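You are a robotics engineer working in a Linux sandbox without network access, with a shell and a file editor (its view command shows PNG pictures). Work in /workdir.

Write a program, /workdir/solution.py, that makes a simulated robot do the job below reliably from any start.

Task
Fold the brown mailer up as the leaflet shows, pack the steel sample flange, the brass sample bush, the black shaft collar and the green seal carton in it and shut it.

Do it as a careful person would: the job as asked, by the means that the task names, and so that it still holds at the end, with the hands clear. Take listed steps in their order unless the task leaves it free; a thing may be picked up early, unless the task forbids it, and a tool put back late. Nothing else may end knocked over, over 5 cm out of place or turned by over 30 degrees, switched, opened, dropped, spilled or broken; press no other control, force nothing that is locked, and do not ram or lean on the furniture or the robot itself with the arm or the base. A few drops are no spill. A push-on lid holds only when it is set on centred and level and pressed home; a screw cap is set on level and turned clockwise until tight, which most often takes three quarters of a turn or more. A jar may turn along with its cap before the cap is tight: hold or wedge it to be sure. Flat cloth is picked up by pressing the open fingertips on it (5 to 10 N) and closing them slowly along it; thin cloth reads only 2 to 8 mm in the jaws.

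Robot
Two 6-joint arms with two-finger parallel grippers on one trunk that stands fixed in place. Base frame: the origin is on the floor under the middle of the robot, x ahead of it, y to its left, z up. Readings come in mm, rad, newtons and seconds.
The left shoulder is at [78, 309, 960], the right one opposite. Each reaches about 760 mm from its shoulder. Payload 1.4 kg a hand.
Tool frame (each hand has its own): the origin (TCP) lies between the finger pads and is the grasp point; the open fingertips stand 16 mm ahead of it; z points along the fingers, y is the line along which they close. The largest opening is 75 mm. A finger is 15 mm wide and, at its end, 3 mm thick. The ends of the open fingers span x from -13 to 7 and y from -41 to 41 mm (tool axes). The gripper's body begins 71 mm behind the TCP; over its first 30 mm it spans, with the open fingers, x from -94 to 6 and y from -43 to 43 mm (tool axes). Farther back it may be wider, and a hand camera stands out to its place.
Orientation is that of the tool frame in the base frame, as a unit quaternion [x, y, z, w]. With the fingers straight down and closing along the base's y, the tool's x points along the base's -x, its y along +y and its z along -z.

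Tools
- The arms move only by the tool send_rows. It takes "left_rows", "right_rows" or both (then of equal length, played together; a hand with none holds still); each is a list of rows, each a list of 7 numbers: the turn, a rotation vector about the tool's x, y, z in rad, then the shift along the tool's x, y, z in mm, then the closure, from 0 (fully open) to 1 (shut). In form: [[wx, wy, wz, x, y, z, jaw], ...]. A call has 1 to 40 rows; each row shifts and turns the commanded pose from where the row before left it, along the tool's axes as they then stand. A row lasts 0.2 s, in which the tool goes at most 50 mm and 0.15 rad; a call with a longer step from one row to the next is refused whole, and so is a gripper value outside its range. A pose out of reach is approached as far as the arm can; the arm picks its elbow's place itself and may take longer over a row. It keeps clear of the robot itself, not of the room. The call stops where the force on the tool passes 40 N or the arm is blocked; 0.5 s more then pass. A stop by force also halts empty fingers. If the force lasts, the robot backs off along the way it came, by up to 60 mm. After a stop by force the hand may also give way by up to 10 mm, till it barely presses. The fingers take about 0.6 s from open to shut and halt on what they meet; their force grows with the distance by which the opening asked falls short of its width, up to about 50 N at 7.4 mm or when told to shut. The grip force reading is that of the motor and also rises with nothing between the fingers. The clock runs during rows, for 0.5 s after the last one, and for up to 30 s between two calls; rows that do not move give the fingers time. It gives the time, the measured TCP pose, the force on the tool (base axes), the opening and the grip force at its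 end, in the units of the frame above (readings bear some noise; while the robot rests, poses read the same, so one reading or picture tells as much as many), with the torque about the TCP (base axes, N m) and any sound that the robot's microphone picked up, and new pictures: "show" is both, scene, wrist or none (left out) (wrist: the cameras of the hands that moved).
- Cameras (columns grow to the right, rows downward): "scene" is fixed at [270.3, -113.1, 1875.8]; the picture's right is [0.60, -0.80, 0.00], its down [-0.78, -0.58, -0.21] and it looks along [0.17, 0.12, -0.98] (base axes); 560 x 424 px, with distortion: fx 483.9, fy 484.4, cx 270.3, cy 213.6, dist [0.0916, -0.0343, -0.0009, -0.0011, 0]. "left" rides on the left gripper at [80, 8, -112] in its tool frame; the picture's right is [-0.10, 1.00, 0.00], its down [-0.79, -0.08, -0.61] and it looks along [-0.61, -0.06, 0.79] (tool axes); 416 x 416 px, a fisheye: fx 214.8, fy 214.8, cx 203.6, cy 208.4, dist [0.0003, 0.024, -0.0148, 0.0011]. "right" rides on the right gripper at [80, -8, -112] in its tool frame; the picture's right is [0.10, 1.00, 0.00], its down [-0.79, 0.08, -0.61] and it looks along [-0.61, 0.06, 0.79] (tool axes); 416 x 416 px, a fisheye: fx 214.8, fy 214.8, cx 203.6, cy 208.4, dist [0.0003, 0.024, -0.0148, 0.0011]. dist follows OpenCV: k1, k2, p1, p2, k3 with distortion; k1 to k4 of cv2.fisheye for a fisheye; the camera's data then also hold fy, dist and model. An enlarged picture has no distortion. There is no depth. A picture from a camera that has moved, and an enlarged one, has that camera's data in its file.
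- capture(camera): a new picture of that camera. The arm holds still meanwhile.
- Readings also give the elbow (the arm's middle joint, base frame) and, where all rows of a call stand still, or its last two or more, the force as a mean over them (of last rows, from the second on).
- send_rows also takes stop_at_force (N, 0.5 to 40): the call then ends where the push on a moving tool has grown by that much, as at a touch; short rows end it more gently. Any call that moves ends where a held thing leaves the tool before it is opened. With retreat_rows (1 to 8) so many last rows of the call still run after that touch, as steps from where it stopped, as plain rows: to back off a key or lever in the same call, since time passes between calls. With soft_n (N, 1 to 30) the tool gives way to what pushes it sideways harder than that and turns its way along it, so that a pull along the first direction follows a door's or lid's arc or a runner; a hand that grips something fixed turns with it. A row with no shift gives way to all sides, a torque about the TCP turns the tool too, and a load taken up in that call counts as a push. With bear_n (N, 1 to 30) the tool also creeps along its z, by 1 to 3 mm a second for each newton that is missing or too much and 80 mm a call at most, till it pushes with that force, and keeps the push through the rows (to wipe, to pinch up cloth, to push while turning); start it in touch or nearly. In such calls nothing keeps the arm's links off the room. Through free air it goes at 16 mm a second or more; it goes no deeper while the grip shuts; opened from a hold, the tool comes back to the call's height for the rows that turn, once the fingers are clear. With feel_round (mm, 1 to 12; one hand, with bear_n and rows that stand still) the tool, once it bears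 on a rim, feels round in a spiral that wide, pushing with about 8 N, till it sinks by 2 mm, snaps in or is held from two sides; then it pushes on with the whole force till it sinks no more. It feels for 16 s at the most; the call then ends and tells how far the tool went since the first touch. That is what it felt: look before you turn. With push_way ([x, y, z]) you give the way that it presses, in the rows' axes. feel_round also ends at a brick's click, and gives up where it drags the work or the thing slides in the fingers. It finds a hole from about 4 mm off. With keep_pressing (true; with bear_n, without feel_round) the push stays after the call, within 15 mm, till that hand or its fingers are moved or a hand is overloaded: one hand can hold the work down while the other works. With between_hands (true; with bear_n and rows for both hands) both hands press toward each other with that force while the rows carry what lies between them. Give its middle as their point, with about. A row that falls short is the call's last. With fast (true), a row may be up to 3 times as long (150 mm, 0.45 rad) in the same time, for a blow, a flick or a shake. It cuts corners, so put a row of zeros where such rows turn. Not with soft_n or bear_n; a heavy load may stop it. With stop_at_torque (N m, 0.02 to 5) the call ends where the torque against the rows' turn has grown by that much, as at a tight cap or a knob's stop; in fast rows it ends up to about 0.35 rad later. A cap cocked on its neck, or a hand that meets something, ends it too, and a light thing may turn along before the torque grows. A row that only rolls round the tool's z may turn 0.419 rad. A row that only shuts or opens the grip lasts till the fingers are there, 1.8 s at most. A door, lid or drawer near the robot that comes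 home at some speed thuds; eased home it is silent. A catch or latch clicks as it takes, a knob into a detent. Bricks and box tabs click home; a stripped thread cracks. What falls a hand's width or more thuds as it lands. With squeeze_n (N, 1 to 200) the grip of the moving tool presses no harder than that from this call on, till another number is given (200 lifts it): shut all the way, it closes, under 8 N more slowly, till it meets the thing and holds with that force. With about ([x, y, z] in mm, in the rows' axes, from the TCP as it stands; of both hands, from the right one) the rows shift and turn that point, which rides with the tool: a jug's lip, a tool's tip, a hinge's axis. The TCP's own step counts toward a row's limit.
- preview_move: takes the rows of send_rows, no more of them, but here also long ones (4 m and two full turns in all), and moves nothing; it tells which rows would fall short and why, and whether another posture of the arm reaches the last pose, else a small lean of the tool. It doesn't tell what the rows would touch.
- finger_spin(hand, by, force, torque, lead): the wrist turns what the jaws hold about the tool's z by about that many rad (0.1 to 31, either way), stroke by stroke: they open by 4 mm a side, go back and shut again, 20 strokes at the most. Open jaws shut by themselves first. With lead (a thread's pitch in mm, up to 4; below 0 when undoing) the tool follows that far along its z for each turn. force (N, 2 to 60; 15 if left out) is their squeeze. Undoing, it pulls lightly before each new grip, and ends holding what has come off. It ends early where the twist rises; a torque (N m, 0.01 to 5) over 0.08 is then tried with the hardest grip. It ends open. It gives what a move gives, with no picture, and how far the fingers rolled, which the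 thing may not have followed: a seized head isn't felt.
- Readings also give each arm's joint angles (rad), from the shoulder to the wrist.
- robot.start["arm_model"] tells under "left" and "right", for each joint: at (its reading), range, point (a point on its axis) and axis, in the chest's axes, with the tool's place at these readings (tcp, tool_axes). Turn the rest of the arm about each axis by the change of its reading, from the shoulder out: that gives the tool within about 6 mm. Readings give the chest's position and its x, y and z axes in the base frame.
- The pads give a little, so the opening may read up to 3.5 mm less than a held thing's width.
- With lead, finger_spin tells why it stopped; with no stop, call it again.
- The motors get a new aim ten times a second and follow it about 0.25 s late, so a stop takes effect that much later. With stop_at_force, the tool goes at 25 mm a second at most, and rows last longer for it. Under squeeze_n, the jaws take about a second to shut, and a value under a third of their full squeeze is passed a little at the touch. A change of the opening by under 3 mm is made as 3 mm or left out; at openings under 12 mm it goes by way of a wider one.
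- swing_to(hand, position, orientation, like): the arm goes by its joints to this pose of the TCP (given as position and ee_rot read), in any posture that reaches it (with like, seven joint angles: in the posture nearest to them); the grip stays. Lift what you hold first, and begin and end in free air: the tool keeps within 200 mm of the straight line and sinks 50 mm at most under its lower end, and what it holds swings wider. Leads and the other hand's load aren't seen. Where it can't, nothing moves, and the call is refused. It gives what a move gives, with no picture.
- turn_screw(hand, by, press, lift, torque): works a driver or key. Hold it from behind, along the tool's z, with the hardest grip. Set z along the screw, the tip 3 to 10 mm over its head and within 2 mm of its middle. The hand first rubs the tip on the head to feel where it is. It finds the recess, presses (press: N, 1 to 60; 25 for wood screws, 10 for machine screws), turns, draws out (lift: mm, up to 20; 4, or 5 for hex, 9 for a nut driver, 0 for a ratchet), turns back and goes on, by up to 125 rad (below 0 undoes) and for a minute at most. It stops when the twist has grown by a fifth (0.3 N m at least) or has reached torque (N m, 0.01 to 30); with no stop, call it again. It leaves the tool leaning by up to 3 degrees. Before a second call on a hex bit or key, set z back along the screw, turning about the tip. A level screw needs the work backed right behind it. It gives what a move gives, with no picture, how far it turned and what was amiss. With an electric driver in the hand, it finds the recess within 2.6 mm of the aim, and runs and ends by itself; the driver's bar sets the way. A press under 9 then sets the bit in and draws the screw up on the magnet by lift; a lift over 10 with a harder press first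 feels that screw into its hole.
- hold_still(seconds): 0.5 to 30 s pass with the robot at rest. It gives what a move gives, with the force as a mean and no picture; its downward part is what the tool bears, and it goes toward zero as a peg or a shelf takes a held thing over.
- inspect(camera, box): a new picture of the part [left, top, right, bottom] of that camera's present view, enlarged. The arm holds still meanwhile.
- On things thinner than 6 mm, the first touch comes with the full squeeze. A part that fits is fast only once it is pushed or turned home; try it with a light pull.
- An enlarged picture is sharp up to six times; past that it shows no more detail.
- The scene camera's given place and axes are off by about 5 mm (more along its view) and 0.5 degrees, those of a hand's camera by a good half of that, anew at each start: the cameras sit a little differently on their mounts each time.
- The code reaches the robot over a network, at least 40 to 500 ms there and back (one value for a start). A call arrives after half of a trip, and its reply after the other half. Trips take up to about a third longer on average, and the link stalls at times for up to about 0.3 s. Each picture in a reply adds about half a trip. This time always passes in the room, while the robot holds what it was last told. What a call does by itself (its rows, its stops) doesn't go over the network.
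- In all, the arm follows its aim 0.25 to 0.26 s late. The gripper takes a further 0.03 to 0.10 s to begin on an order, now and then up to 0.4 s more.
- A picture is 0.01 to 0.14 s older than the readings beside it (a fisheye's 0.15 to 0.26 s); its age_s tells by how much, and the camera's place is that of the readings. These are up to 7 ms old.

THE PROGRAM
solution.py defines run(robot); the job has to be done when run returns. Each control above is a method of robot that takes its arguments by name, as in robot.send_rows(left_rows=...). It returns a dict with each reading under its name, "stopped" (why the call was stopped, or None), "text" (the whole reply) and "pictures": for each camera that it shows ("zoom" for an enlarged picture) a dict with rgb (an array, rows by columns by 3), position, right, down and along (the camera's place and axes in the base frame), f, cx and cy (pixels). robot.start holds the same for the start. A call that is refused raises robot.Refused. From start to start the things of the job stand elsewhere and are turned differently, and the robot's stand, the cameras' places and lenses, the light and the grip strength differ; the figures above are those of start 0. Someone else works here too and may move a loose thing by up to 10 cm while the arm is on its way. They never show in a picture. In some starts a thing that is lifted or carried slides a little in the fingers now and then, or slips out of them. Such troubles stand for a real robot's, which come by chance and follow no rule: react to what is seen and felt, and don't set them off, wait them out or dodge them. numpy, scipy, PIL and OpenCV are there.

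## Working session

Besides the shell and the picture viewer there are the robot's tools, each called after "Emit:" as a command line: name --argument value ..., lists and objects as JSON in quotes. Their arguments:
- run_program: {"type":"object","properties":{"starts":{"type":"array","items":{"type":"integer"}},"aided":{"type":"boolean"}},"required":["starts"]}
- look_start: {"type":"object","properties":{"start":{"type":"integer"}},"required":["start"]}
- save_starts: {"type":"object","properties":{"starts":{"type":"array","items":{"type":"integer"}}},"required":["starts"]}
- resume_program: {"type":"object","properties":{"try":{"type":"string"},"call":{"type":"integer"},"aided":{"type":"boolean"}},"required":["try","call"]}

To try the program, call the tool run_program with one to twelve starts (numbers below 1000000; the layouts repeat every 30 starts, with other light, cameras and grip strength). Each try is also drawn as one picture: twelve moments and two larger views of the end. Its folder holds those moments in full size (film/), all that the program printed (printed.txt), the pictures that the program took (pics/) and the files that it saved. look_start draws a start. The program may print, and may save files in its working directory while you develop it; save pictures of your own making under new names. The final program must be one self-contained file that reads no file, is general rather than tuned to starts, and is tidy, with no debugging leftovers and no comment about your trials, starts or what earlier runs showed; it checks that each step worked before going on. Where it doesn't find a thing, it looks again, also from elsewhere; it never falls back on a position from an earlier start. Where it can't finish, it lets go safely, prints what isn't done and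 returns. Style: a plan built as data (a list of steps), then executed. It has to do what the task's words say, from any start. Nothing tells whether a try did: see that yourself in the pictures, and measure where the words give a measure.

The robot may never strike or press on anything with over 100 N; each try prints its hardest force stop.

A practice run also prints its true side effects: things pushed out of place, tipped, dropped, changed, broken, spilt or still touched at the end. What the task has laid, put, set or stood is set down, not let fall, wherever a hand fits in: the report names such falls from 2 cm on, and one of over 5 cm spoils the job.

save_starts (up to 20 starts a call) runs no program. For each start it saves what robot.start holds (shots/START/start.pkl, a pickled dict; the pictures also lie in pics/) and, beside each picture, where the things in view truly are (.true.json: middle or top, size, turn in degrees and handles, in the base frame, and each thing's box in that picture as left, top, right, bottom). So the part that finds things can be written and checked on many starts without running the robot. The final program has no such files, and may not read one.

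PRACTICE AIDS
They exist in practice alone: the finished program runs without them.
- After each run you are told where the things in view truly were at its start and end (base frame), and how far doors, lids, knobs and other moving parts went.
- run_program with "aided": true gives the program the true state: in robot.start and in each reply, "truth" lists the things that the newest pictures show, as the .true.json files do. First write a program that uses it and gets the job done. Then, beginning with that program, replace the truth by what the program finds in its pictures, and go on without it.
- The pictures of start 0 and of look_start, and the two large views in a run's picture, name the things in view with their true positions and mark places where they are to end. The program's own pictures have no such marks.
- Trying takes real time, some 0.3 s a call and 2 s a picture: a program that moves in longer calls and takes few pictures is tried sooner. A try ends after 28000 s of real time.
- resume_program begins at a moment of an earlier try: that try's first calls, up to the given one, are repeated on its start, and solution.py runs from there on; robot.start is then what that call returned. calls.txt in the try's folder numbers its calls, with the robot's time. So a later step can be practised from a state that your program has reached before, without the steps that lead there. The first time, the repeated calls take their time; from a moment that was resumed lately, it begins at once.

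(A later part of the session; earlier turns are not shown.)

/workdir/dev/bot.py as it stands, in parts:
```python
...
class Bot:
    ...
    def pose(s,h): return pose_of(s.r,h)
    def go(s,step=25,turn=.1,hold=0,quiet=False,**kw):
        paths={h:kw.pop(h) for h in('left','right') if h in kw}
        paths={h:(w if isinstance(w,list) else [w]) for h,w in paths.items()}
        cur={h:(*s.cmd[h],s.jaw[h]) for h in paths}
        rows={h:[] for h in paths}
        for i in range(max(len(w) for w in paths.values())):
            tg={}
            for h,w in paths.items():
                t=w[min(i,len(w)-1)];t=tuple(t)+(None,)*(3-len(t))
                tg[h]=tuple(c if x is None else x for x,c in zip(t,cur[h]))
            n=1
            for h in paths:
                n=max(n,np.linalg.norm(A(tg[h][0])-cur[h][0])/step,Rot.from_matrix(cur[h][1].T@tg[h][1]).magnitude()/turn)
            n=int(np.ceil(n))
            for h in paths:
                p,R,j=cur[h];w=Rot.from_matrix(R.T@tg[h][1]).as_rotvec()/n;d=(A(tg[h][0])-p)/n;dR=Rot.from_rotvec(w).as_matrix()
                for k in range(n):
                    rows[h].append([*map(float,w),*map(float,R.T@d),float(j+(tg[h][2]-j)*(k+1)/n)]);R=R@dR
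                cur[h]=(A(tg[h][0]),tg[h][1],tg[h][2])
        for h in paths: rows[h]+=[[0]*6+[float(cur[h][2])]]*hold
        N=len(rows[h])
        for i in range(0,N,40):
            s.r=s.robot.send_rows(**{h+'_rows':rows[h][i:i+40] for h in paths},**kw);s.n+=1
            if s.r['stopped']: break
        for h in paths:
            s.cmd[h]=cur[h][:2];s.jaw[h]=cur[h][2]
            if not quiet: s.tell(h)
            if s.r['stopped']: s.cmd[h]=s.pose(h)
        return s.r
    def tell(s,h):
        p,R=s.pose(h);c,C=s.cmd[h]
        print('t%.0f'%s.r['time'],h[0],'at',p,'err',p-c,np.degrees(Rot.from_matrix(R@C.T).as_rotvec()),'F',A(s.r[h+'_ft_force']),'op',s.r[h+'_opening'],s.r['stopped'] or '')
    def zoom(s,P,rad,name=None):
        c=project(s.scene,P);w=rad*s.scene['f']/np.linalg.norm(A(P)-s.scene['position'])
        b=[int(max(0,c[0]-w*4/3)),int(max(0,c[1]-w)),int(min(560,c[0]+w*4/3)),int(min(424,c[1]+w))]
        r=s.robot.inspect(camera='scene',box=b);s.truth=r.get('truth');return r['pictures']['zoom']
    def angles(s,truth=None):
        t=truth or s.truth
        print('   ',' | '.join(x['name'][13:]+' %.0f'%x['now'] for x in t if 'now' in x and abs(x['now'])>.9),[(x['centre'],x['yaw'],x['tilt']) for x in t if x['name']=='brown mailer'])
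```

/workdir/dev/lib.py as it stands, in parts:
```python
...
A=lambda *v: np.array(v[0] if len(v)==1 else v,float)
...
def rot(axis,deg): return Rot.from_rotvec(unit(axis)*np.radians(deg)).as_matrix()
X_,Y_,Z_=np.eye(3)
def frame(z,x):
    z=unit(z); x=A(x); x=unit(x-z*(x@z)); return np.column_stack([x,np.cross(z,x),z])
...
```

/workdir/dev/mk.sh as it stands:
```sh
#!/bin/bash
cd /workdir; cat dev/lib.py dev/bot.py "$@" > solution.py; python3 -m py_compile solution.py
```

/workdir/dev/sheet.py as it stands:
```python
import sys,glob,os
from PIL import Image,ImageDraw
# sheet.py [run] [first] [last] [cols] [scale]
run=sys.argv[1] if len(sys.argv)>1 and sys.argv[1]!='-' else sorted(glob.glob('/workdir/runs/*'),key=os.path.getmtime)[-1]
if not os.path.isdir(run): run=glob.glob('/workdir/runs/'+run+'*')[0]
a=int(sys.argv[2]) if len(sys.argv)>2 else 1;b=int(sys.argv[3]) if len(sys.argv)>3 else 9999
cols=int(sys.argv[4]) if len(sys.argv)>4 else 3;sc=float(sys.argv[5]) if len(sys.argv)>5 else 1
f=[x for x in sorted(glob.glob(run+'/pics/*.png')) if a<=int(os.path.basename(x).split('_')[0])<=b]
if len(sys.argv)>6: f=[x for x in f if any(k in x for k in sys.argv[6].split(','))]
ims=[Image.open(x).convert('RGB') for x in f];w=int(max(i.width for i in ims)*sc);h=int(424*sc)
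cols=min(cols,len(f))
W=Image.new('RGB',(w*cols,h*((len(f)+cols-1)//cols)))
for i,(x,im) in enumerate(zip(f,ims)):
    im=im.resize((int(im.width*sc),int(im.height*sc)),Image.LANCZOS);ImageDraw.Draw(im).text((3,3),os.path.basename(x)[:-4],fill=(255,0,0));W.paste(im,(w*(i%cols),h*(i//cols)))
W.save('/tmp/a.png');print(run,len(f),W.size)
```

Emit:
run_program --starts '[14]' --aided true

```text
start 14: the program ran to its end; ended at 36 s after 20 calls; force stops 0; side effects: none; picture: runs/004_start14/film.png
truly, at the start (base frame, mm): brown mailer middle [414.0, -15.0, 721.0], turned -84.0 degrees; steel sample flange middle [363.0, 288.0, 729.0], turned -167.0 degrees; brown mailer inside top [418.0, -15.0, 723.0], turned -84.0 degrees; brass sample bush middle [500.0, 265.0, 730.0], turned 93.0 degrees; black shaft collar middle [505.0, -233.0, 729.0], turned 64.0 degrees; green seal carton middle [566.0, -346.0, 729.0], turned -19.0 degrees; brown mailer left front ear middle [324.0, 89.0, 721.0], turned to -0.0 degrees (shut 90.0, open 0.0); brown mailer left outer wall middle [402.0, 107.0, 721.0], turned to -0.0 degrees (shut 90.0, open 0.0); brown mailer left wall top middle [398.0, 139.0, 721.0], turned to -0.0 degrees (shut 90.0, open 0.0); brown mailer left inner wall middle [395.0, 170.0, 721.0], turned to -0.0 degrees (shut 90.0, open 0.0); brown mailer front wall middle [334.0, -23.0, 721.0], turned to 0.0 degrees (shut 90.0, open 0.0); brown mailer left back ear middle [481.0, 105.0, 721.0], turned to 0.0 degrees (shut 90.0, open 0.0); brown mailer back wall middle [494.0, -7.0, 721.0], turned to -0.0 degrees (shut 90.0, open 0.0); brown mailer right front ear middle [347.0, -135.0, 721.0], turned to -0.0 degrees (shut 90.0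, open 0.0); brown mailer left lid wing middle [563.0, 104.0, 721.0], turned to 0.0 degrees (shut 90.0, open 0.0); brown mailer right outer wall middle [427.0, -137.0, 721.0], turned to -0.0 degrees (shut 90.0, open 0.0)
truly, at the end (base frame, mm): brown mailer middle [414.0, -15.0, 721.0], turned -84.0 degrees; steel sample flange middle [363.0, 288.0, 729.0], turned -167.0 degrees; brown mailer inside top [418.0, -15.0, 723.0], turned -84.0 degrees; brass sample bush middle [500.0, 265.0, 730.0], turned 93.0 degrees; black shaft collar middle [505.0, -233.0, 729.0], turned 64.0 degrees; green seal carton middle [566.0, -346.0, 729.0], turned -19.0 degrees; brown mailer left inner wall middle [395.0, 170.0, 721.0], turned to -0.0 degrees (shut 90.0, open 0.0); brown mailer left wall top middle [398.0, 139.0, 721.0], turned to -0.0 degrees (shut 90.0, open 0.0); brown mailer left outer wall middle [402.0, 107.0, 721.0], turned to -0.0 degrees (shut 90.0, open 0.0); brown mailer right outer wall middle [427.0, -137.0, 721.0], turned to -0.0 degrees (shut 90.0, open 0.0); brown mailer right wall top middle [430.0, -169.0, 721.0], turned to -0.0 degrees (shut 90.0, open 0.0); brown mailer right front ear middle [347.0, -135.0, 721.0], turned to -0.0 degrees (shut 90.0, open 0.0); brown mailer right inner wall middle [433.0, -200.0, 721.0], turned to -0.0 degrees (shut 90.0, open 0.0); brown mailer left back ear middle [481.0, 105.0, 721.0], turned to 0.0 degrees (shut 90.0, open 0.0); brown mailer left front ear middle [324.0, 89.0, 721.0], turned to -0.0 degrees (shut 90.0, open 0.0); brown mailer right back ear middle [504.0, -119.0, 721.0], turned to 0.0 degrees (shut 90.0, open 0.0)
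truly, parts that move: brown mailer left front ear turns from 90 (shut) to 0 (open) degrees: -0 at the start, -0 to -0 on the way, -0 at the end; brown mailer left outer wall turns from 90 (shut) to 0 (open) degrees: -0 at the start, -0 to -0 on the way, -0 at the end; brown mailer left wall top turns from 90 (shut) to 0 (open) degrees: -0 at the start, -0 to -0 on the way, -0 at the end; brown mailer left inner wall turns from 90 (shut) to 0 (open) degrees: -0 at the start, -0 to -0 on the way, -0 at the end; brown mailer front wall turns from 90 (shut) to 0 (open) degrees: 0 at the start, 0 to 0 on the way, 0 at the end; brown mailer left back ear turns from 90 (shut) to 0 (open) degrees: 0 at the start, 0 to 0 on the way, 0 at the end; brown mailer back wall turns from 90 (shut) to 0 (open) degrees: -0 at the start, -0 to -0 on the way, -0 at the end; brown mailer right front ear turns from 90 (shut) to 0 (open) degrees: -0 at the start, -0 to -0 on the way, -0 at the end
0.0, 0.0, 1.0]]
t4 l at [318.7 200.3 949.3] err [-1.3  0.3 -0.7] [0.7 0.3 0.1] F [ 0.7 -0.7  0.4] op 75.0 
t4 r at [ 315.  -253.2  949.1] err [-5.  -3.2 -0.9] [-0.6  0.8  0.3] F [-1.4  0.   0.1] op 75.0 
t11 l at [ 499.6  101.3 1054.8] err [-0.4  1.3  4.8] [-0.2 -0.   0.3] F [ 0.8 -1.1  0.1] op 75.0 
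t11 r at [ 497.4 -150.  1046.3] err [-2.6  0.  -3.7] [ 0.   0.8 -0.1] F [-1.2 -0.7 -0.9] op 75.0 
t14 l at [ 499.   101.4 1054.3] err [-1.   1.4  4.3] [-0.2 -0.4  0.4] F [0.3 0.2 1. ] op 0.0 
t14 r at [ 497.1 -149.5 1047.5] err [-2.9  0.5 -2.5] [-0.1  0.4  0. ] F [-1.2 -0.9  0.2] op 0.0 
t22 l at [400.2 150.  853.5] err [0.2 0.  3.5] [-0.2 -1.  -0.6] F [-1.7  0.9 -0.2] op 0.0 
t22 r at [ 398.8 -150.4  851.6] err [-1.2 -0.4  1.6] [-0.3 -0.7  0.9] F [-2.6 -0.8  0.5] op 0.0 
t25 l at [402.2 231.5 764.8] err [2.2 1.5 4.8] [ 0.2 -0.6  0. ] F [-1.4  0.7  1.2] op 0.0 
t28 l at [402.1 231.  736.5] err [ 2.1  1.  16.5] [ 0.3 -0.5 -0.1] F [ 1.5  0.3 -0.3] op 0.0 stopped in row 10 (left hand): the force on the tool changed by as much as was asked; the commanded pose now lies on the row's line, as far along as the tool got
time: 27.7
left_position: [402.1, 231.0, 736.5]
left_ee_rot: [0.001, 1.0, 0.003, 0.004]
left_ft_force: [1.5, 0.3, -0.3]
left_moment: [-0.01, 0.01, 0.04]
left_opening: 0.0
left_grasp_force: 40.8
left_joint angles: [0.18, 0.778, 0.0, 1.777, 0.579, 1.578, 0.176]
left_elbow: [261.9, 263.0, 1148.2]
right_position: [399.3, -150.2, 851.8]
right_ee_rot: [-0.009, 1.0, -0.002, 0.008]
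right_ft_force: [-0.1, 0.1, 0.1]
right_moment: [0.03, 0.0, 0.01]
right_opening: 0.0
right_grasp_force: 41.5
right_joint angles: [0.379, 0.607, 0.0, 1.541, 0.979, 1.581, 0.361]
right_elbow: [219.1, -236.9, 1176.9]
left joints allow a turn about the tool's z of: [2.269, -1.92]
chest position: [-0.0, 0.0, 960.2]
chest axes: [[1.0, 0.0, 0.0], [0.0, 1.0, 0.0], [0.0, 0.0, 1.0]]
stopped in row 10 (left hand): the force on the tool changed by as much as was asked; the commanded pose now lies on the row's line, as far along as the tool got
t29 l at [402.2 231.  736.4] err [ 0.1  0.  -0.1] [0. 0. 0.] F [ 0.4  0.1 -0.5] op 0.0 
t31 l at [402.9 230.7 736.1] err [ 0.8 -0.3  4.6] [-0.1 -0.1 -0.1] F [-0.3  0.9  2.5] op 0.0 
t32 l at [402.9 231.  735.9] err [0.8 0.  9.4] [-0.  -0.1 -0. ] F [-1.   0.1  5.6] op 0.0 
t34 l at [402.9 231.  735.7] err [ 0.8  0.  14.2] [-0.  -0.1 -0. ] F [-1.1  0.5  8.4] op 0.0 
t36 l at [397.6 231.7 757.5] err [-4.5  0.7 -9. ] [ 0.1  0.9 -0.1] F [-0.8  0.5 -0.1] op 0.0
```

```bash
cd /workdir; python3 dev/sheet.py 004 1 99 4 0.9; cat runs/004*/calls.txt | cut -c1-200 | head -30
```

```text
/workdir/runs/004_start14 8 (2016, 762)
1 2.8 s send_rows
2 4.4 s send_rows
3 10.6 s send_rows
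4 10.9 s inspect
5 11.3 s inspect
6 13.8 s send_rows
7 14.1 s inspect
8 14.6 s inspect
9 15.0 s capture
10 15.4 s capture
11 21.8 s send_rows
12 22.1 s capture
13 22.5 s capture
14 24.9 s send_rows
15 27.7 s send_rows
16 29.3 s send_rows
17 30.9 s send_rows
18 32.5 s send_rows
19 34.1 s send_rows
20 35.9 s send_rows
```

View /tmp/a.png

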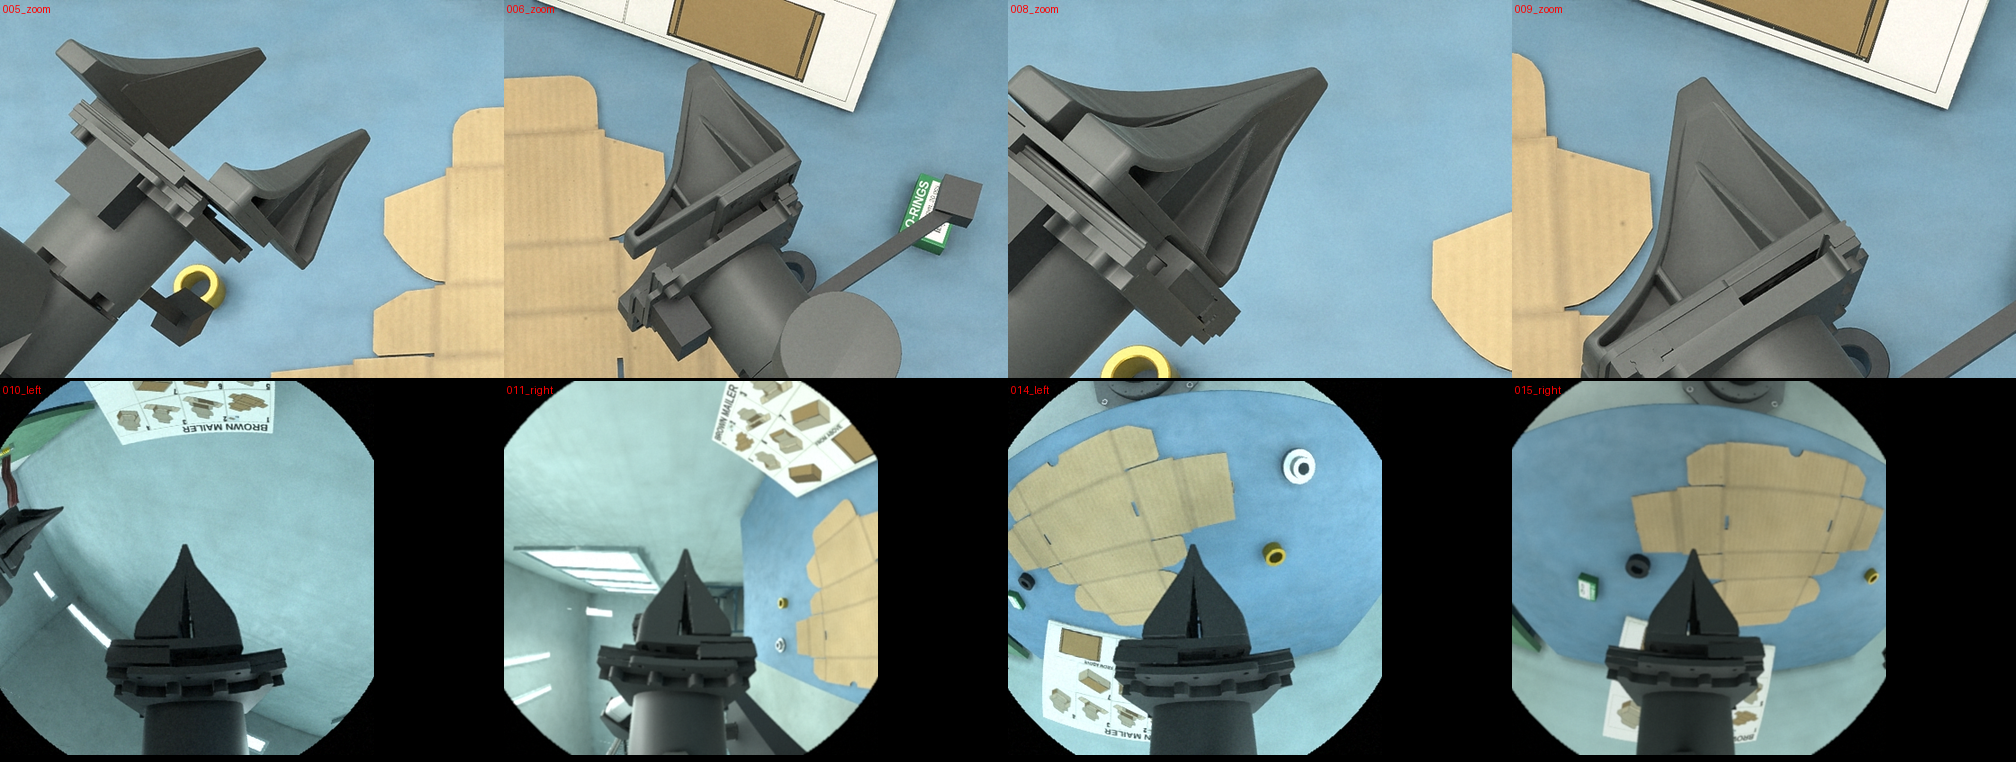

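```bash
cd /workdir; cat > dev/fing.py <<'EOF'
import json,sys
sys.path.insert(0,'dev')
from lib import *
def rect(png,p,e1,e2,r1,r2,S=5):
    j=json.load(open(png.replace('.png','.json')));im=np.array(Image.open(png).convert('RGB'))
    a,b=np.meshgrid(np.arange(*r1,1/S),np.arange(r2[1],r2[0],-1/S))
    P=p+a[...,None]*e1+b[...,None]*e2-j['position']
    d=P@j['along'];u=P@j['right']/d*j['f']+j['cx'];v=P@j['down']/d*j['f']+j['cy']
    o=cv2.remap(im,u.astype('f4'),v.astype('f4'),cv2.INTER_CUBIC)
    for x in range(-200,200,20):
        if r1[0]<=x<r1[1]: cv2.line(o,((x-r1[0])*S,0),((x-r1[0])*S,2000),(255,0,0),1);cv2.putText(o,str(x),((x-r1[0])*S,15),0,.5,(255,255,0))
        if r2[0]<=x<r2[1]: cv2.line(o,(0,(r2[1]-x)*S),(2000,(r2[1]-x)*S),(255,0,0),1);cv2.putText(o,str(x),(0,(r2[1]-x)*S),0,.5,(255,255,0))
    return o
Rl=frame([0.8,-0.6,0],[0,0,-1]);Rr=frame([0.8,0.6,0],[0.6,-0.8,0])
a=rect('runs/004_start14/pics/009_zoom.png',A(497.1,-149.5,1047.5),Rr[:,0],Rr[:,2],(-110,40),(-110,30))
b=rect('runs/004_start14/pics/005_zoom.png',A(499.6,101.3,1054.8),Rl[:,1],Rl[:,2],(-90,90),(-110,30))
Image.fromarray(np.hstack([a,b])).save('/tmp/a.png')
EOF
python3 dev/fing.py
```

```text
(no output)
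```

View /tmp/a.png

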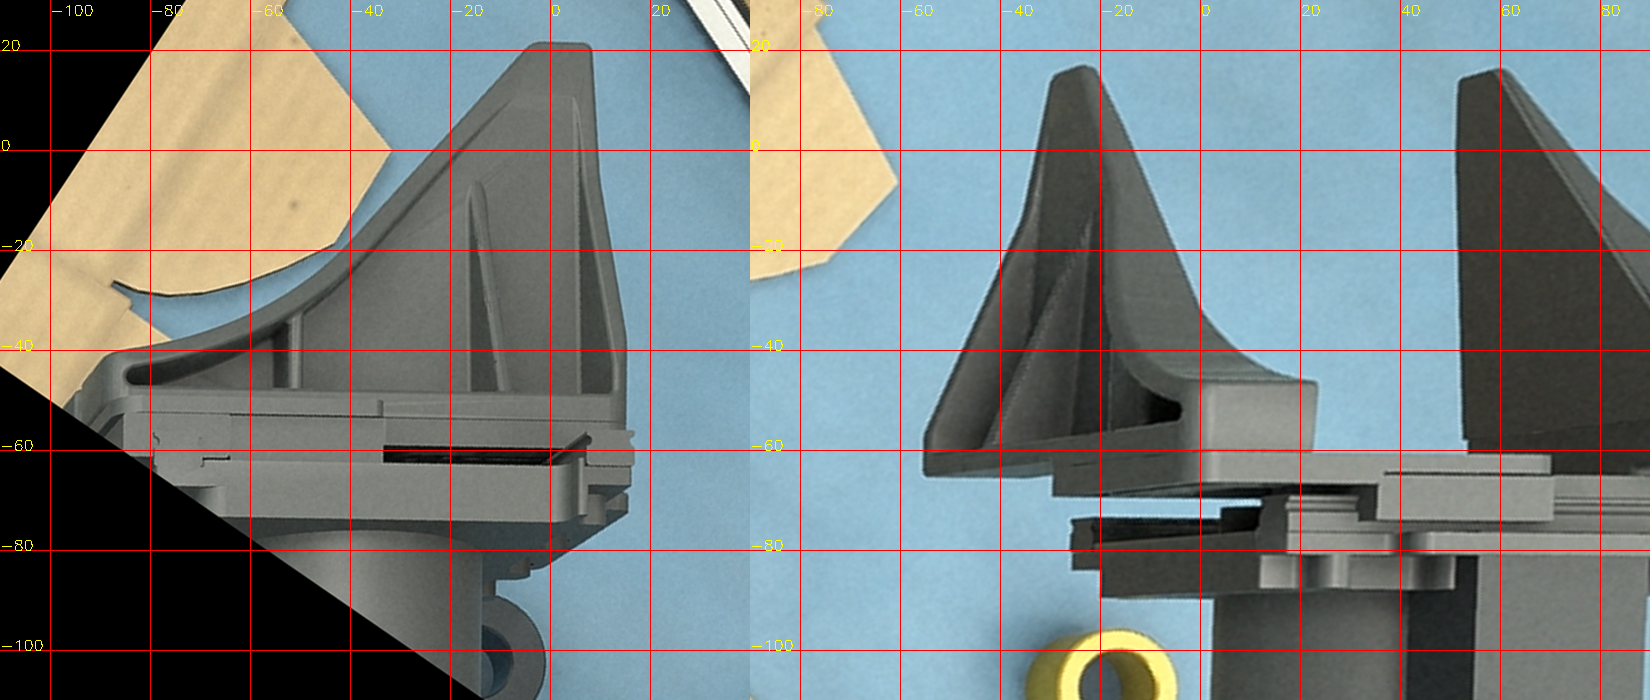

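```bash
cd /workdir; cat >> dev/bot.py <<'EOF'
class MF:
    def __init__(s,c,yaw,z=720):
        s.o=A(c[0],c[1],z);s.R=rot(Z_,yaw)
    def P(s,*p): return s.o+s.R@A(*p)
    def V(s,*p): return s.R@A(*p)
    def inv(s,p): return (A(p)-s.o)@s.R
def true_mf(truth):
    m=[x for x in truth if x['name']=='brown mailer'][0];return MF(m['centre'],m['yaw'])
def T(tip,R,jaw=None,off=(0,0,16)): return (A(tip)-R@A(off),R,jaw)
def sind(a): return np.sin(np.radians(a))
def cosd(a): return np.cos(np.radians(a))
EOF
cat > dev/t2.py <<'EOF'
def run(robot):
    b=Bot(robot);M=true_mf(robot.start['truth'])
    Rl=frame(M.V(sind(20),0,-cosd(20)),M.V(-1,0,0))
    al=20
    Rr=frame(M.V(0,sind(al),-cosd(al)),M.V(1,0,0))
    sg=np.sign(Rr[:,1]@M.V(0,-1,0));off=(0,sg*37.5,16)
    b.go(left=T(M.P(-50,-10,120),Rl,1),right=T(M.P(50,-125,120),Rr,0,off))
    b.go(left=T(M.P(-50,-10,20),Rl,1),right=T(M.P(50,-125,20),Rr,0,off))
    b.go(left=T(M.P(-50,-10,-18),Rl,1),right=T(M.P(50,-125,-8),Rr,0,off),step=8)
    def tip(): p,R=b.pose('right');print('      tip',M.inv(p+R@A(off)))
    def look(): b.zoom(M.P(20,-60,20),110);b.angles();tip()
    look()
    b.go(right=T(M.P(50,-95,-4),Rr,0,off),step=5);look()
    robot.capture(camera='right')
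    for th in (10,20,35,50,70,90):
        r=58-14
        b.go(right=T(M.P(50,-51.5-r*cosd(th),r*sind(th)+4),Rr,0,off),step=5);look()
    robot.capture(camera='right')
    b.go(right=T(M.P(50,-125,50),Rr,0,off),step=10);look()
    robot.hold_still(seconds=10);look()
EOF
dev/mk.sh dev/t2.py
```

```text
(no output)
```

Emit:
run_program --starts '[14]' --aided true

```text
start 14: the program ran to its end; ended at 35 s after 24 calls; force stops 0; side effects: sample box is still touched; picture: runs/005_start14/film.png
truly, at the start (base frame, mm): brown mailer middle [414.0, -15.0, 721.0], turned -84.0 degrees; steel sample flange middle [363.0, 288.0, 729.0], turned -167.0 degrees; brown mailer inside top [418.0, -15.0, 723.0], turned -84.0 degrees; brass sample bush middle [500.0, 265.0, 730.0], turned 93.0 degrees; black shaft collar middle [505.0, -233.0, 729.0], turned 64.0 degrees; green seal carton middle [566.0, -346.0, 729.0], turned -19.0 degrees; brown mailer left front ear middle [324.0, 89.0, 721.0], turned to -0.0 degrees (shut 90.0, open 0.0); brown mailer left outer wall middle [402.0, 107.0, 721.0], turned to -0.0 degrees (shut 90.0, open 0.0); brown mailer left wall top middle [398.0, 139.0, 721.0], turned to -0.0 degrees (shut 90.0, open 0.0); brown mailer left inner wall middle [395.0, 170.0, 721.0], turned to -0.0 degrees (shut 90.0, open 0.0); brown mailer front wall middle [334.0, -23.0, 721.0], turned to 0.0 degrees (shut 90.0, open 0.0); brown mailer left back ear middle [481.0, 105.0, 721.0], turned to 0.0 degrees (shut 90.0, open 0.0); brown mailer back wall middle [494.0, -7.0, 721.0], turned to -0.0 degrees (shut 90.0, open 0.0); brown mailer right front ear middle [347.0, -135.0, 721.0], turned to -0.0 degrees (shut 90.0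, open 0.0); brown mailer left lid wing middle [563.0, 104.0, 721.0], turned to 0.0 degrees (shut 90.0, open 0.0); brown mailer right outer wall middle [427.0, -137.0, 721.0], turned to -0.0 degrees (shut 90.0, open 0.0)
truly, at the end (base frame, mm): brown mailer middle [415.0, -16.0, 721.0], turned -84.0 degrees; steel sample flange middle [363.0, 288.0, 729.0], turned -167.0 degrees; brown mailer inside top [419.0, -15.0, 723.0], turned -84.0 degrees; brass sample bush middle [500.0, 265.0, 730.0], turned 93.0 degrees; black shaft collar middle [505.0, -233.0, 729.0], turned 64.0 degrees; green seal carton middle [566.0, -346.0, 729.0], turned -19.0 degrees; brown mailer left outer wall middle [403.0, 106.0, 721.0], turned to 0.0 degrees (shut 90.0, open 0.0); brown mailer front wall middle [335.0, -24.0, 722.0], turned to 0.0 degrees (shut 90.0, open 0.0); brown mailer right front ear middle [348.0, -135.0, 722.0], turned to -0.0 degrees (shut 90.0, open 0.0); brown mailer left front ear middle [325.0, 88.0, 722.0], turned to 0.0 degrees (shut 90.0, open 0.0); brown mailer back wall middle [495.0, -7.0, 721.0], turned to 0.0 degrees (shut 90.0, open 0.0); brown mailer left wall top middle [399.0, 138.0, 722.0], turned to -0.0 degrees (shut 90.0, open 0.0); brown mailer left back ear middle [482.0, 104.0, 722.0], turned to 0.0 degrees (shut 90.0, open 0.0); brown mailer left inner wall middle [396.0, 170.0, 722.0], turned to -0.0 degrees (shut 90.0, open 0.0); brown mailer right outer wall middle [427.0, -137.0, 721.0], turned to 0.0 degrees (shut 90.0, open 0.0); brown mailer right wall top middle [431.0, -170.0, 722.0], turned to -0.0 degrees (shut 90.0, open 0.0)
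truly, parts that move: brown mailer left front ear turns from 90 (shut) to 0 (open) degrees: -0 at the start, -0 to -0 on the way, 0 at the end; brown mailer left outer wall turns from 90 (shut) to 0 (open) degrees: -0 at the start, -0 to -0 on the way, 0 at the end; brown mailer left wall top turns from 90 (shut) to 0 (open) degrees: -0 at the start, -0 to -0 on the way, -0 at the end; brown mailer left inner wall turns from 90 (shut) to 0 (open) degrees: -0 at the start, -0 to -0 on the way, -0 at the end; brown mailer front wall turns from 90 (shut) to 0 (open) degrees: 0 at the start, 0 to 0.1 on the way, 0 at the end; brown mailer left back ear turns from 90 (shut) to 0 (open) degrees: 0 at the start, 0 to 0 on the way, 0 at the end; brown mailer back wall turns from 90 (shut) to 0 (open) degrees: -0 at the start, -0 to -0 on the way, 0 at the end; brown mailer right front ear turns from 90 (shut) to 0 (open) degrees: -0 at the start, -0 to -0 on the way, -0 at the end
t4 l at [398.5  41.5 862.4] err [0.2 2.4 7.4] [ 0.1 -0.7  0.6] F [0.3 0.5 1.2] op 0.0 
t4 r at [321.6 -80.6 864.6] err [-2.9 -5.9 -3.3] [-0.1  0.8 -0.8] F [-2.4 -2.8 -0.4] op 75.0 
t6 l at [401.2  40.7 761.7] err [2.9 1.6 6.7] [ 0.1 -1.   0.6] F [ 1.5 -0.9  0.4] op 0.0 
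t6 r at [324.1 -72.  769.5] err [-0.4  2.7  1.6] [ 0.8  0.1 -0.3] F [-1.3 -1.7  1.5] op 75.0 
t8 l at [401.9  39.8 737.2] err [ 3.6  0.7 20.2] [ 0.1 -1.   0.6] F [-2.3  1.3  7.2] op 0.0 
t8 r at [325.  -72.2 748.6] err [0.5 2.5 8.7] [ 0.7  0.1 -0.5] F [-1.9 -0.1  6.8] op 75.0 
     [([414.0, -15.0, 721.0], -84.0, 0)]
      tip [  47.  -124.3    0.8]
t10 r at [328.1 -71.1 746.3] err [-26.2   0.4   2.4] [-0.3  4.2  0.8] F [-8.8 -0.3  6.9] op 75.0 
     [([415.0, -15.0, 721.0], -84.0, 0)]
      tip [  47.2 -123.     0.7]
t12 r at [328.2 -71.1 746.2] err [-26.3   0.4 -13.3] [-0.3  4.2  0.8] F [-7.7  0.2  9. ] op 75.0 
     [([415.0, -15.0, 721.0], -84.0, 0)]
      tip [  47.1 -122.9    0.6]
t14 r at [328.2 -71.1 746.2] err [-28.3   0.2 -20.7] [-0.3  4.2  0.8] F [-7.1 -0.1  8.2] op 75.0 
     [([415.0, -15.0, 721.0], -84.0, 0)]
      tip [  47.1 -122.9    0.6]
t15 r at [328.2 -71.1 746.2] err [-33.6  -0.3 -30.9] [-0.3  4.3  0.7] F [-8.2 -0.7  9.4] op 75.0 
     [([415.0, -15.0, 721.0], -84.0, 0)]
      tip [  47.1 -123.     0.6]
t17 r at [328.3 -71.1 746.2] err [-41.2  -1.1 -39.4] [-0.3  4.3  0.7] F [-7.9  0.4  9.7] op 75.0 
     [([415.0, -15.0, 721.0], -84.0, 0)]
      tip [  47.1 -122.9    0.6]
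t18 r at [328.3 -71.1 746.2] err [-54.3  -2.5 -47. ] [-0.3  4.3  0.7] F [-8.1  0.3  8.1] op 75.0 
     [([415.0, -15.0, 721.0], -84.0, 0)]
      tip [  47.1 -122.9    0.6]
t20 r at [328.4 -71.1 746.2] err [-69.2  -4.1 -49.7] [-0.3  4.3  0.7] F [-7.9 -1.2  9.9] op 75.0 
     [([415.0, -15.0, 721.0], -84.0, 0)]
      tip [  47.1 -122.8    0.6]
t23 r at [286.  -80.5 744.5] err [-38.5  -5.8 -53.4] [-0.6 -1.3 -0. ] F [ 1.1  0.4 -1. ] op 75.0 
     [([415.0, -15.0, 721.0], -84.0, 0)]
      tip [  52.1 -163.3   -4. ]
     [([415.0, -16.0, 721.0], -84.0, 0)]
      tip [  52.1 -163.3   -4. ]
```

```bash
cd /workdir; python3 dev/sheet.py - 1 99 4 0.8
```

```text
/workdir/runs/005_start14 12 (1792, 1017)
```

View /tmp/a.png

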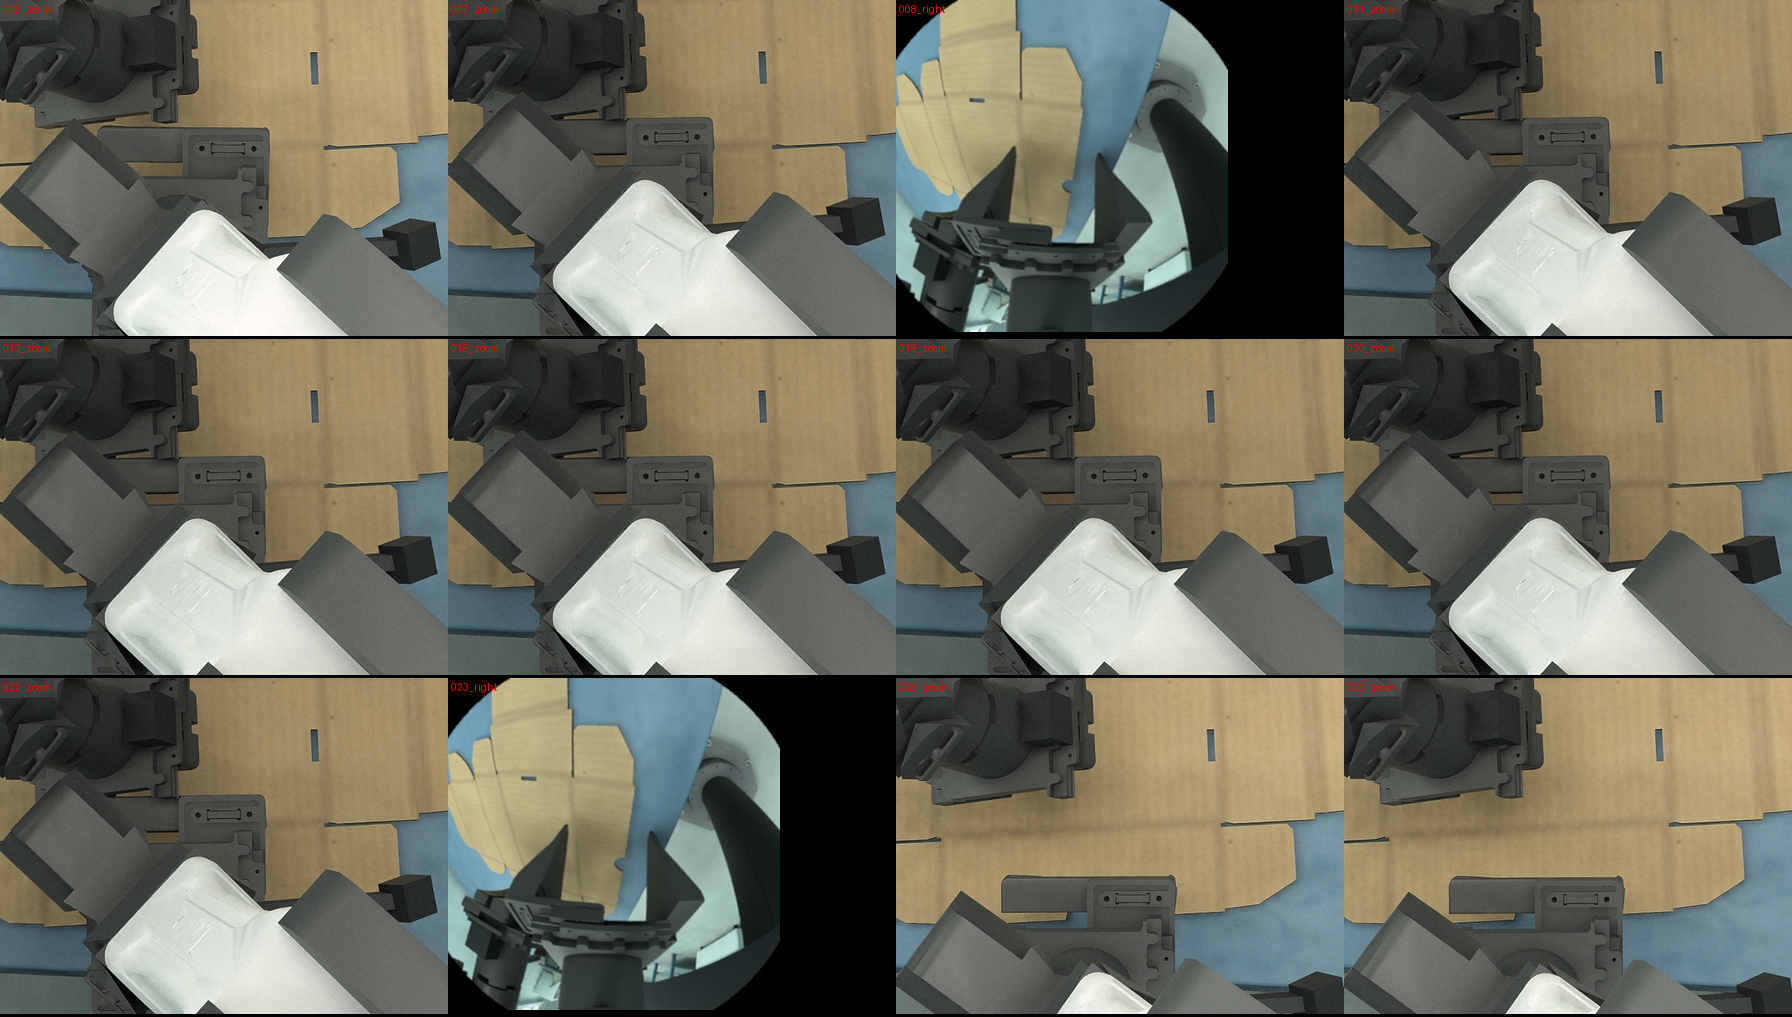

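```bash
cd /workdir; python3 - <<'EOF'
s=open('dev/bot.py').read()
s=s.replace("""            if s.r['stopped']: break
""","""            ex=[l for l in s.r['text'].split('\\n') if not l.startswith(('time','left_','right_','chest','left joints','right joints'))]
            if ex: print('   !!',' / '.join(ex)[:260])
            if s.r['stopped']: break
""").replace(",s.r['stopped'] or '')",")")
open('dev/bot.py','w').write(s)
EOF
cat > dev/t2.py <<'EOF'
def run(robot):
    b=Bot(robot);M=true_mf(robot.start['truth'])
    Rl=frame(M.V(sind(35),0,-cosd(35)),M.V(-1,-.3,0))
    al=20
    Rr=frame(M.V(0,sind(al),-cosd(al)),M.V(1,0,0))
    sg=np.sign(Rr[:,1]@M.V(0,-1,0));off=(0,sg*37.5/2,16)
    b.go(left=T(M.P(-70,10,120),Rl,1),right=T(M.P(70,-125,120),Rr,.5,off),quiet=True)
    b.go(left=T(M.P(-70,10,20),Rl,1),right=T(M.P(70,-125,20),Rr,.5,off),quiet=True)
    b.go(left=T(M.P(-70,10,-18),Rl,1),right=T(M.P(70,-125,-4),Rr,.5,off),step=8)
    def tip(): p,R=b.pose('right');print('      tip',M.inv(p+R@A(off)))
    def look(): 
        r=robot.capture(camera='right');b.angles(r['truth']);tip()
    look()
    b.go(right=T(M.P(70,-95,-2),Rr,.5,off),step=5);look()
    for th in (10,20,35,50,70,90):
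        r=58-14
        b.go(right=T(M.P(70,-51.5-r*cosd(th),r*sind(th)+4),Rr,.5,off),step=5);look()
    b.go(right=T(M.P(70,-125,50),Rr,.5,off),step=10);look()
    robot.hold_still(seconds=10);look()
EOF
dev/mk.sh dev/t2.py
```

```text
(no output)
```

Emit:
run_program --starts '[14]' --aided true

```text
start 14: the program ran to its end; ended at 36 s after 22 calls; force stops 0; side effects: sample box is still touched; picture: runs/006_start14/film.png
truly, at the start (base frame, mm): brown mailer middle [414.0, -15.0, 721.0], turned -84.0 degrees; steel sample flange middle [363.0, 288.0, 729.0], turned -167.0 degrees; brown mailer inside top [418.0, -15.0, 723.0], turned -84.0 degrees; brass sample bush middle [500.0, 265.0, 730.0], turned 93.0 degrees; black shaft collar middle [505.0, -233.0, 729.0], turned 64.0 degrees; green seal carton middle [566.0, -346.0, 729.0], turned -19.0 degrees; brown mailer left front ear middle [324.0, 89.0, 721.0], turned to -0.0 degrees (shut 90.0, open 0.0); brown mailer left outer wall middle [402.0, 107.0, 721.0], turned to -0.0 degrees (shut 90.0, open 0.0); brown mailer left wall top middle [398.0, 139.0, 721.0], turned to -0.0 degrees (shut 90.0, open 0.0); brown mailer left inner wall middle [395.0, 170.0, 721.0], turned to -0.0 degrees (shut 90.0, open 0.0); brown mailer front wall middle [334.0, -23.0, 721.0], turned to 0.0 degrees (shut 90.0, open 0.0); brown mailer left back ear middle [481.0, 105.0, 721.0], turned to 0.0 degrees (shut 90.0, open 0.0); brown mailer back wall middle [494.0, -7.0, 721.0], turned to -0.0 degrees (shut 90.0, open 0.0); brown mailer right front ear middle [347.0, -135.0, 721.0], turned to -0.0 degrees (shut 90.0, open 0.0); brown mailer left lid wing middle [563.0, 104.0, 721.0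], turned to 0.0 degrees (shut 90.0, open 0.0); brown mailer right outer wall middle [427.0, -137.0, 721.0], turned to -0.0 degrees (shut 90.0, open 0.0)
truly, at the end (base frame, mm): brown mailer middle [417.0, -19.0, 721.0], turned -84.0 degrees; steel sample flange middle [363.0, 288.0, 729.0], turned -167.0 degrees; brown mailer inside top [421.0, -18.0, 723.0], turned -84.0 degrees; brass sample bush middle [500.0, 265.0, 730.0], turned 93.0 degrees; black shaft collar middle [505.0, -233.0, 729.0], turned 64.0 degrees; green seal carton middle [566.0, -346.0, 729.0], turned -19.0 degrees; brown mailer left outer wall middle [405.0, 103.0, 721.0], turned to 0.0 degrees (shut 90.0, open 0.0); brown mailer left back ear middle [484.0, 101.0, 722.0], turned to 0.0 degrees (shut 90.0, open 0.0); brown mailer left wall top middle [401.0, 135.0, 722.0], turned to -0.0 degrees (shut 90.0, open 0.0); brown mailer right front ear middle [349.0, -138.0, 722.0], turned to -0.0 degrees (shut 90.0, open 0.0); brown mailer left front ear middle [327.0, 85.0, 722.0], turned to 0.0 degrees (shut 90.0, open 0.0); brown mailer back wall middle [497.0, -11.0, 721.0], turned to 0.0 degrees (shut 90.0, open 0.0); brown mailer front wall middle [337.0, -27.0, 722.0], turned to 0.1 degrees (shut 90.0, open 0.0); brown mailer left inner wall middle [398.0, 167.0, 722.0], turned to -0.0 degrees (shut 90.0, open 0.0); brown mailer right outer wall middle [429.0, -141.0, 722.0], turned to 0.0 degrees (shut 90.0, open 0.0); brown mailer left lid wing middle [566.0, 100.0, 722.0], turned to 0.0 degrees (shut 90.0, open 0.0)
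truly, parts that move: brown mailer left front ear turns from 90 (shut) to 0 (open) degrees: -0 at the start, -0 to -0 on the way, 0 at the end; brown mailer left outer wall turns from 90 (shut) to 0 (open) degrees: -0 at the start, -0 to -0 on the way, 0 at the end; brown mailer left wall top turns from 90 (shut) to 0 (open) degrees: -0 at the start, -0 to -0 on the way, -0 at the end; brown mailer left inner wall turns from 90 (shut) to 0 (open) degrees: -0 at the start, -0 to -0 on the way, -0 at the end; brown mailer front wall turns from 90 (shut) to 0 (open) degrees: 0 at the start, 0 to 0.1 on the way, 0.1 at the end; brown mailer left back ear turns from 90 (shut) to 0 (open) degrees: 0 at the start, 0 to 0 on the way, 0 at the end; brown mailer back wall turns from 90 (shut) to 0 (open) degrees: -0 at the start, -0 to -0 on the way, 0 at the end; brown mailer right front ear turns from 90 (shut) to 0 (open) degrees: -0 at the start, -0 to -0 on the way, -0 at the end
t8 l at [421.2  62.2 736.8] err [ 5.5 -2.6 21.7] [-0.7 -1.   0. ] F [-3.4  3.8  9. ] op 0.0
t8 r at [309.1 -92.9 742.1] err [0.  3.5 4.7] [ 0.6  0.3 -0.3] F [-0.8  0.4  4.3] op 37.0
     [([416.0, -18.0, 721.0], -84.0, 0)]
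      tip [  66.2 -124.7    0.7]
t10 r at [327.7 -94.6 741.5] err [-11.2  -1.3   2.1] [-0.3  1.9 -0. ] F [-3.5 -1.4  3.9] op 37.2
     [([416.0, -18.0, 721.0], -84.0, 0)]
      tip [  70.2 -107.     0.5]
t12 r at [330.3 -96.4 742.6] err [ -8.8  -3.1 -10.5] [-0.4  1.8 -0.1] F [-0.9 -0.8 -1.4] op 37.0
     [([416.0, -18.0, 721.0], -84.0, 0)]
      tip [  72.3 -104.6    1.6]
t14 r at [333.6 -94.1 750.5] err [ -7.5  -1.  -10. ] [-0.   1.3 -0.1] F [-1.6 -0.5 -0.7] op 37.0
     [([416.0, -18.0, 721.0], -84.0, 0)]
      tip [  70.2 -100.9    9.3]
t16 r at [339.8 -93.  761.4] err [-6.5 -0.5 -9.3] [-0.1  1.1 -0.1] F [-0.6  0.6 -1. ] op 37.0
     [([417.0, -18.0, 721.0], -84.0, 0)]
      tip [ 69.8 -94.5  20.2]
t18 r at [347.6 -92.9 770.2] err [-6.5 -1.2 -9. ] [-0.3  1.1 -0.1] F [-1.2  0.  -1.2] op 37.0
     [([417.0, -18.0, 721.0], -84.0, 0)]
      tip [ 70.6 -86.7  29. ]
t20 r at [360.4 -92.6 778.7] err [-6.8 -2.3 -8.1] [-0.5  0.8 -0.3] F [-0.7  0.  -0.5] op 37.0
     [([417.0, -18.0, 721.0], -84.0, 0)]
      tip [ 71.6 -73.9  37.4]
t22 r at [380.6 -89.1 791.1] err [-1.6 -0.4  1.7] [ 0.3 -0.5 -0.4] F [-1.2 -0.8 -0.2] op 37.0
     [([417.0, -18.0, 721.0], -84.0, 0)]
      tip [ 70.  -52.9  49.6]
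t24 r at [308.6 -97.6 788.8] err [-0.5 -1.2 -2.6] [-0.6  1.1  0.2] F [ 1.7  1.3 -0.9] op 37.0
     [([417.0, -18.0, 721.0], -84.0, 0)]
      tip [  71.4 -126.    47.6]
     [([417.0, -19.0, 721.0], -84.0, 0)]
      tip [  71.4 -126.    47.6]
```

```bash
cd /workdir; python3 dev/sheet.py - 1 99 5 0.8
```

```text
/workdir/runs/006_start14 10 (1660, 678)
```

View /tmp/a.png

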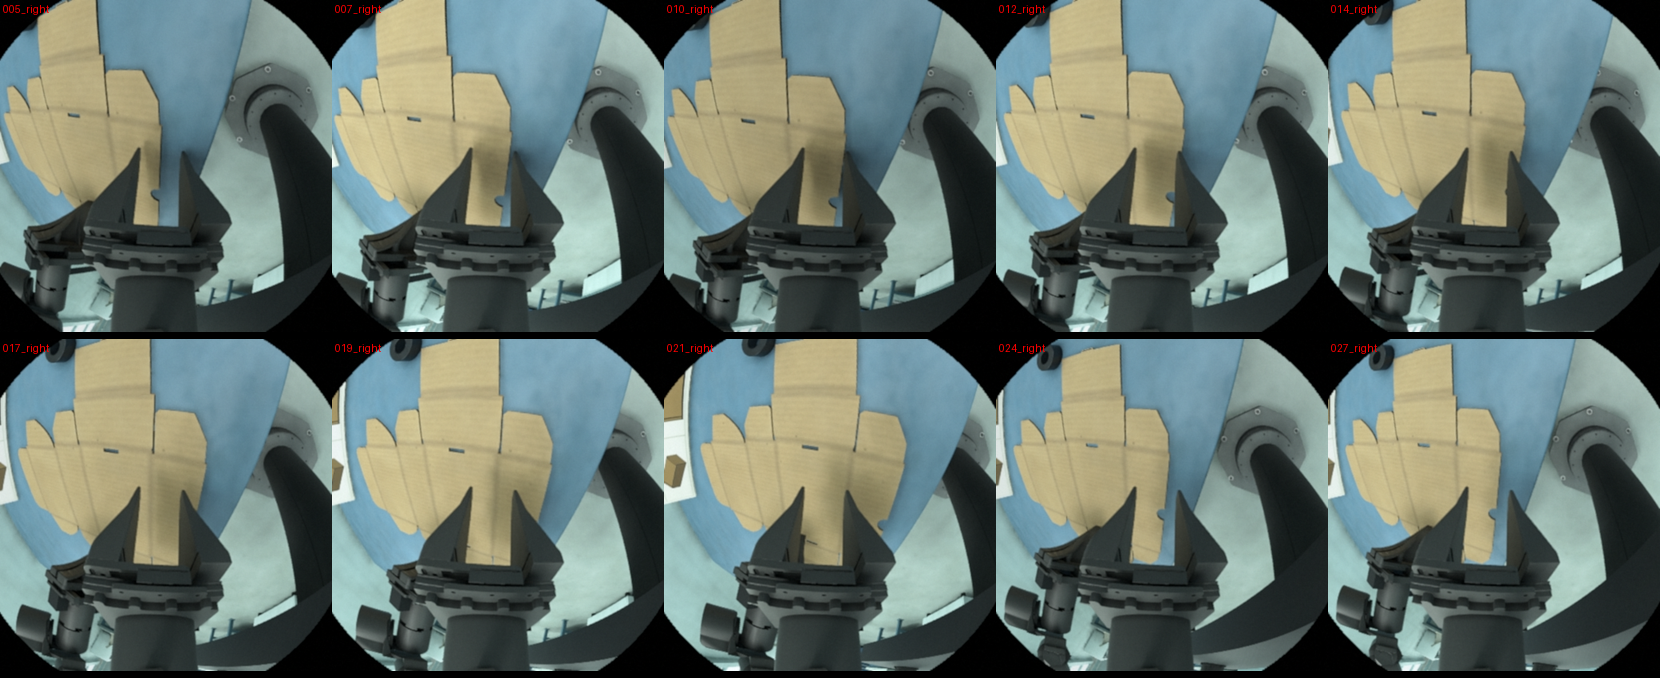

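```bash
cd /workdir; cat > dev/t2.py <<'EOF'
def run(robot):
    b=Bot(robot);M=true_mf(robot.start['truth'])
    Rl=frame(M.V(sind(35),0,-cosd(35)),M.V(-1,-.3,0))
    al=20
    Rr=frame(M.V(0,sind(al),-cosd(al)),M.V(1,0,0))
    sg=np.sign(Rr[:,1]@M.V(0,-1,0));off=(0,sg*37.5/2,16)
    b.go(left=T(M.P(-70,10,120),Rl,1),right=T(M.P(70,-125,120),Rr,.5,off),quiet=True)
    b.go(left=T(M.P(-70,10,20),Rl,1),right=T(M.P(70,-125,20),Rr,.5,off),quiet=True)
    b.go(left=T(M.P(-70,10,-22),Rl,1),right=T(M.P(70,-125,-4),Rr,.5,off),step=8)
    def tip(): p,R=b.pose('right');print('      tip',M.inv(p+R@A(off)))
    def look(): 
        r=robot.capture(camera='right');b.angles(r['truth']);tip()
    b.go(right=T(M.P(70,-75,-2),Rr,.5,off),step=5);look()
    for v,w in ((-75,8),(-75,16),(-73,26),(-68,38),(-55,48),(-45,50)):
        b.go(right=T(M.P(70,v,w),Rr,.5,off),step=5);look()
    b.go(right=T(M.P(70,-125,50),Rr,.5,off),step=10);look()
    robot.hold_still(seconds=10);look()
EOF
dev/mk.sh dev/t2.py
```

```text
(no output)
```

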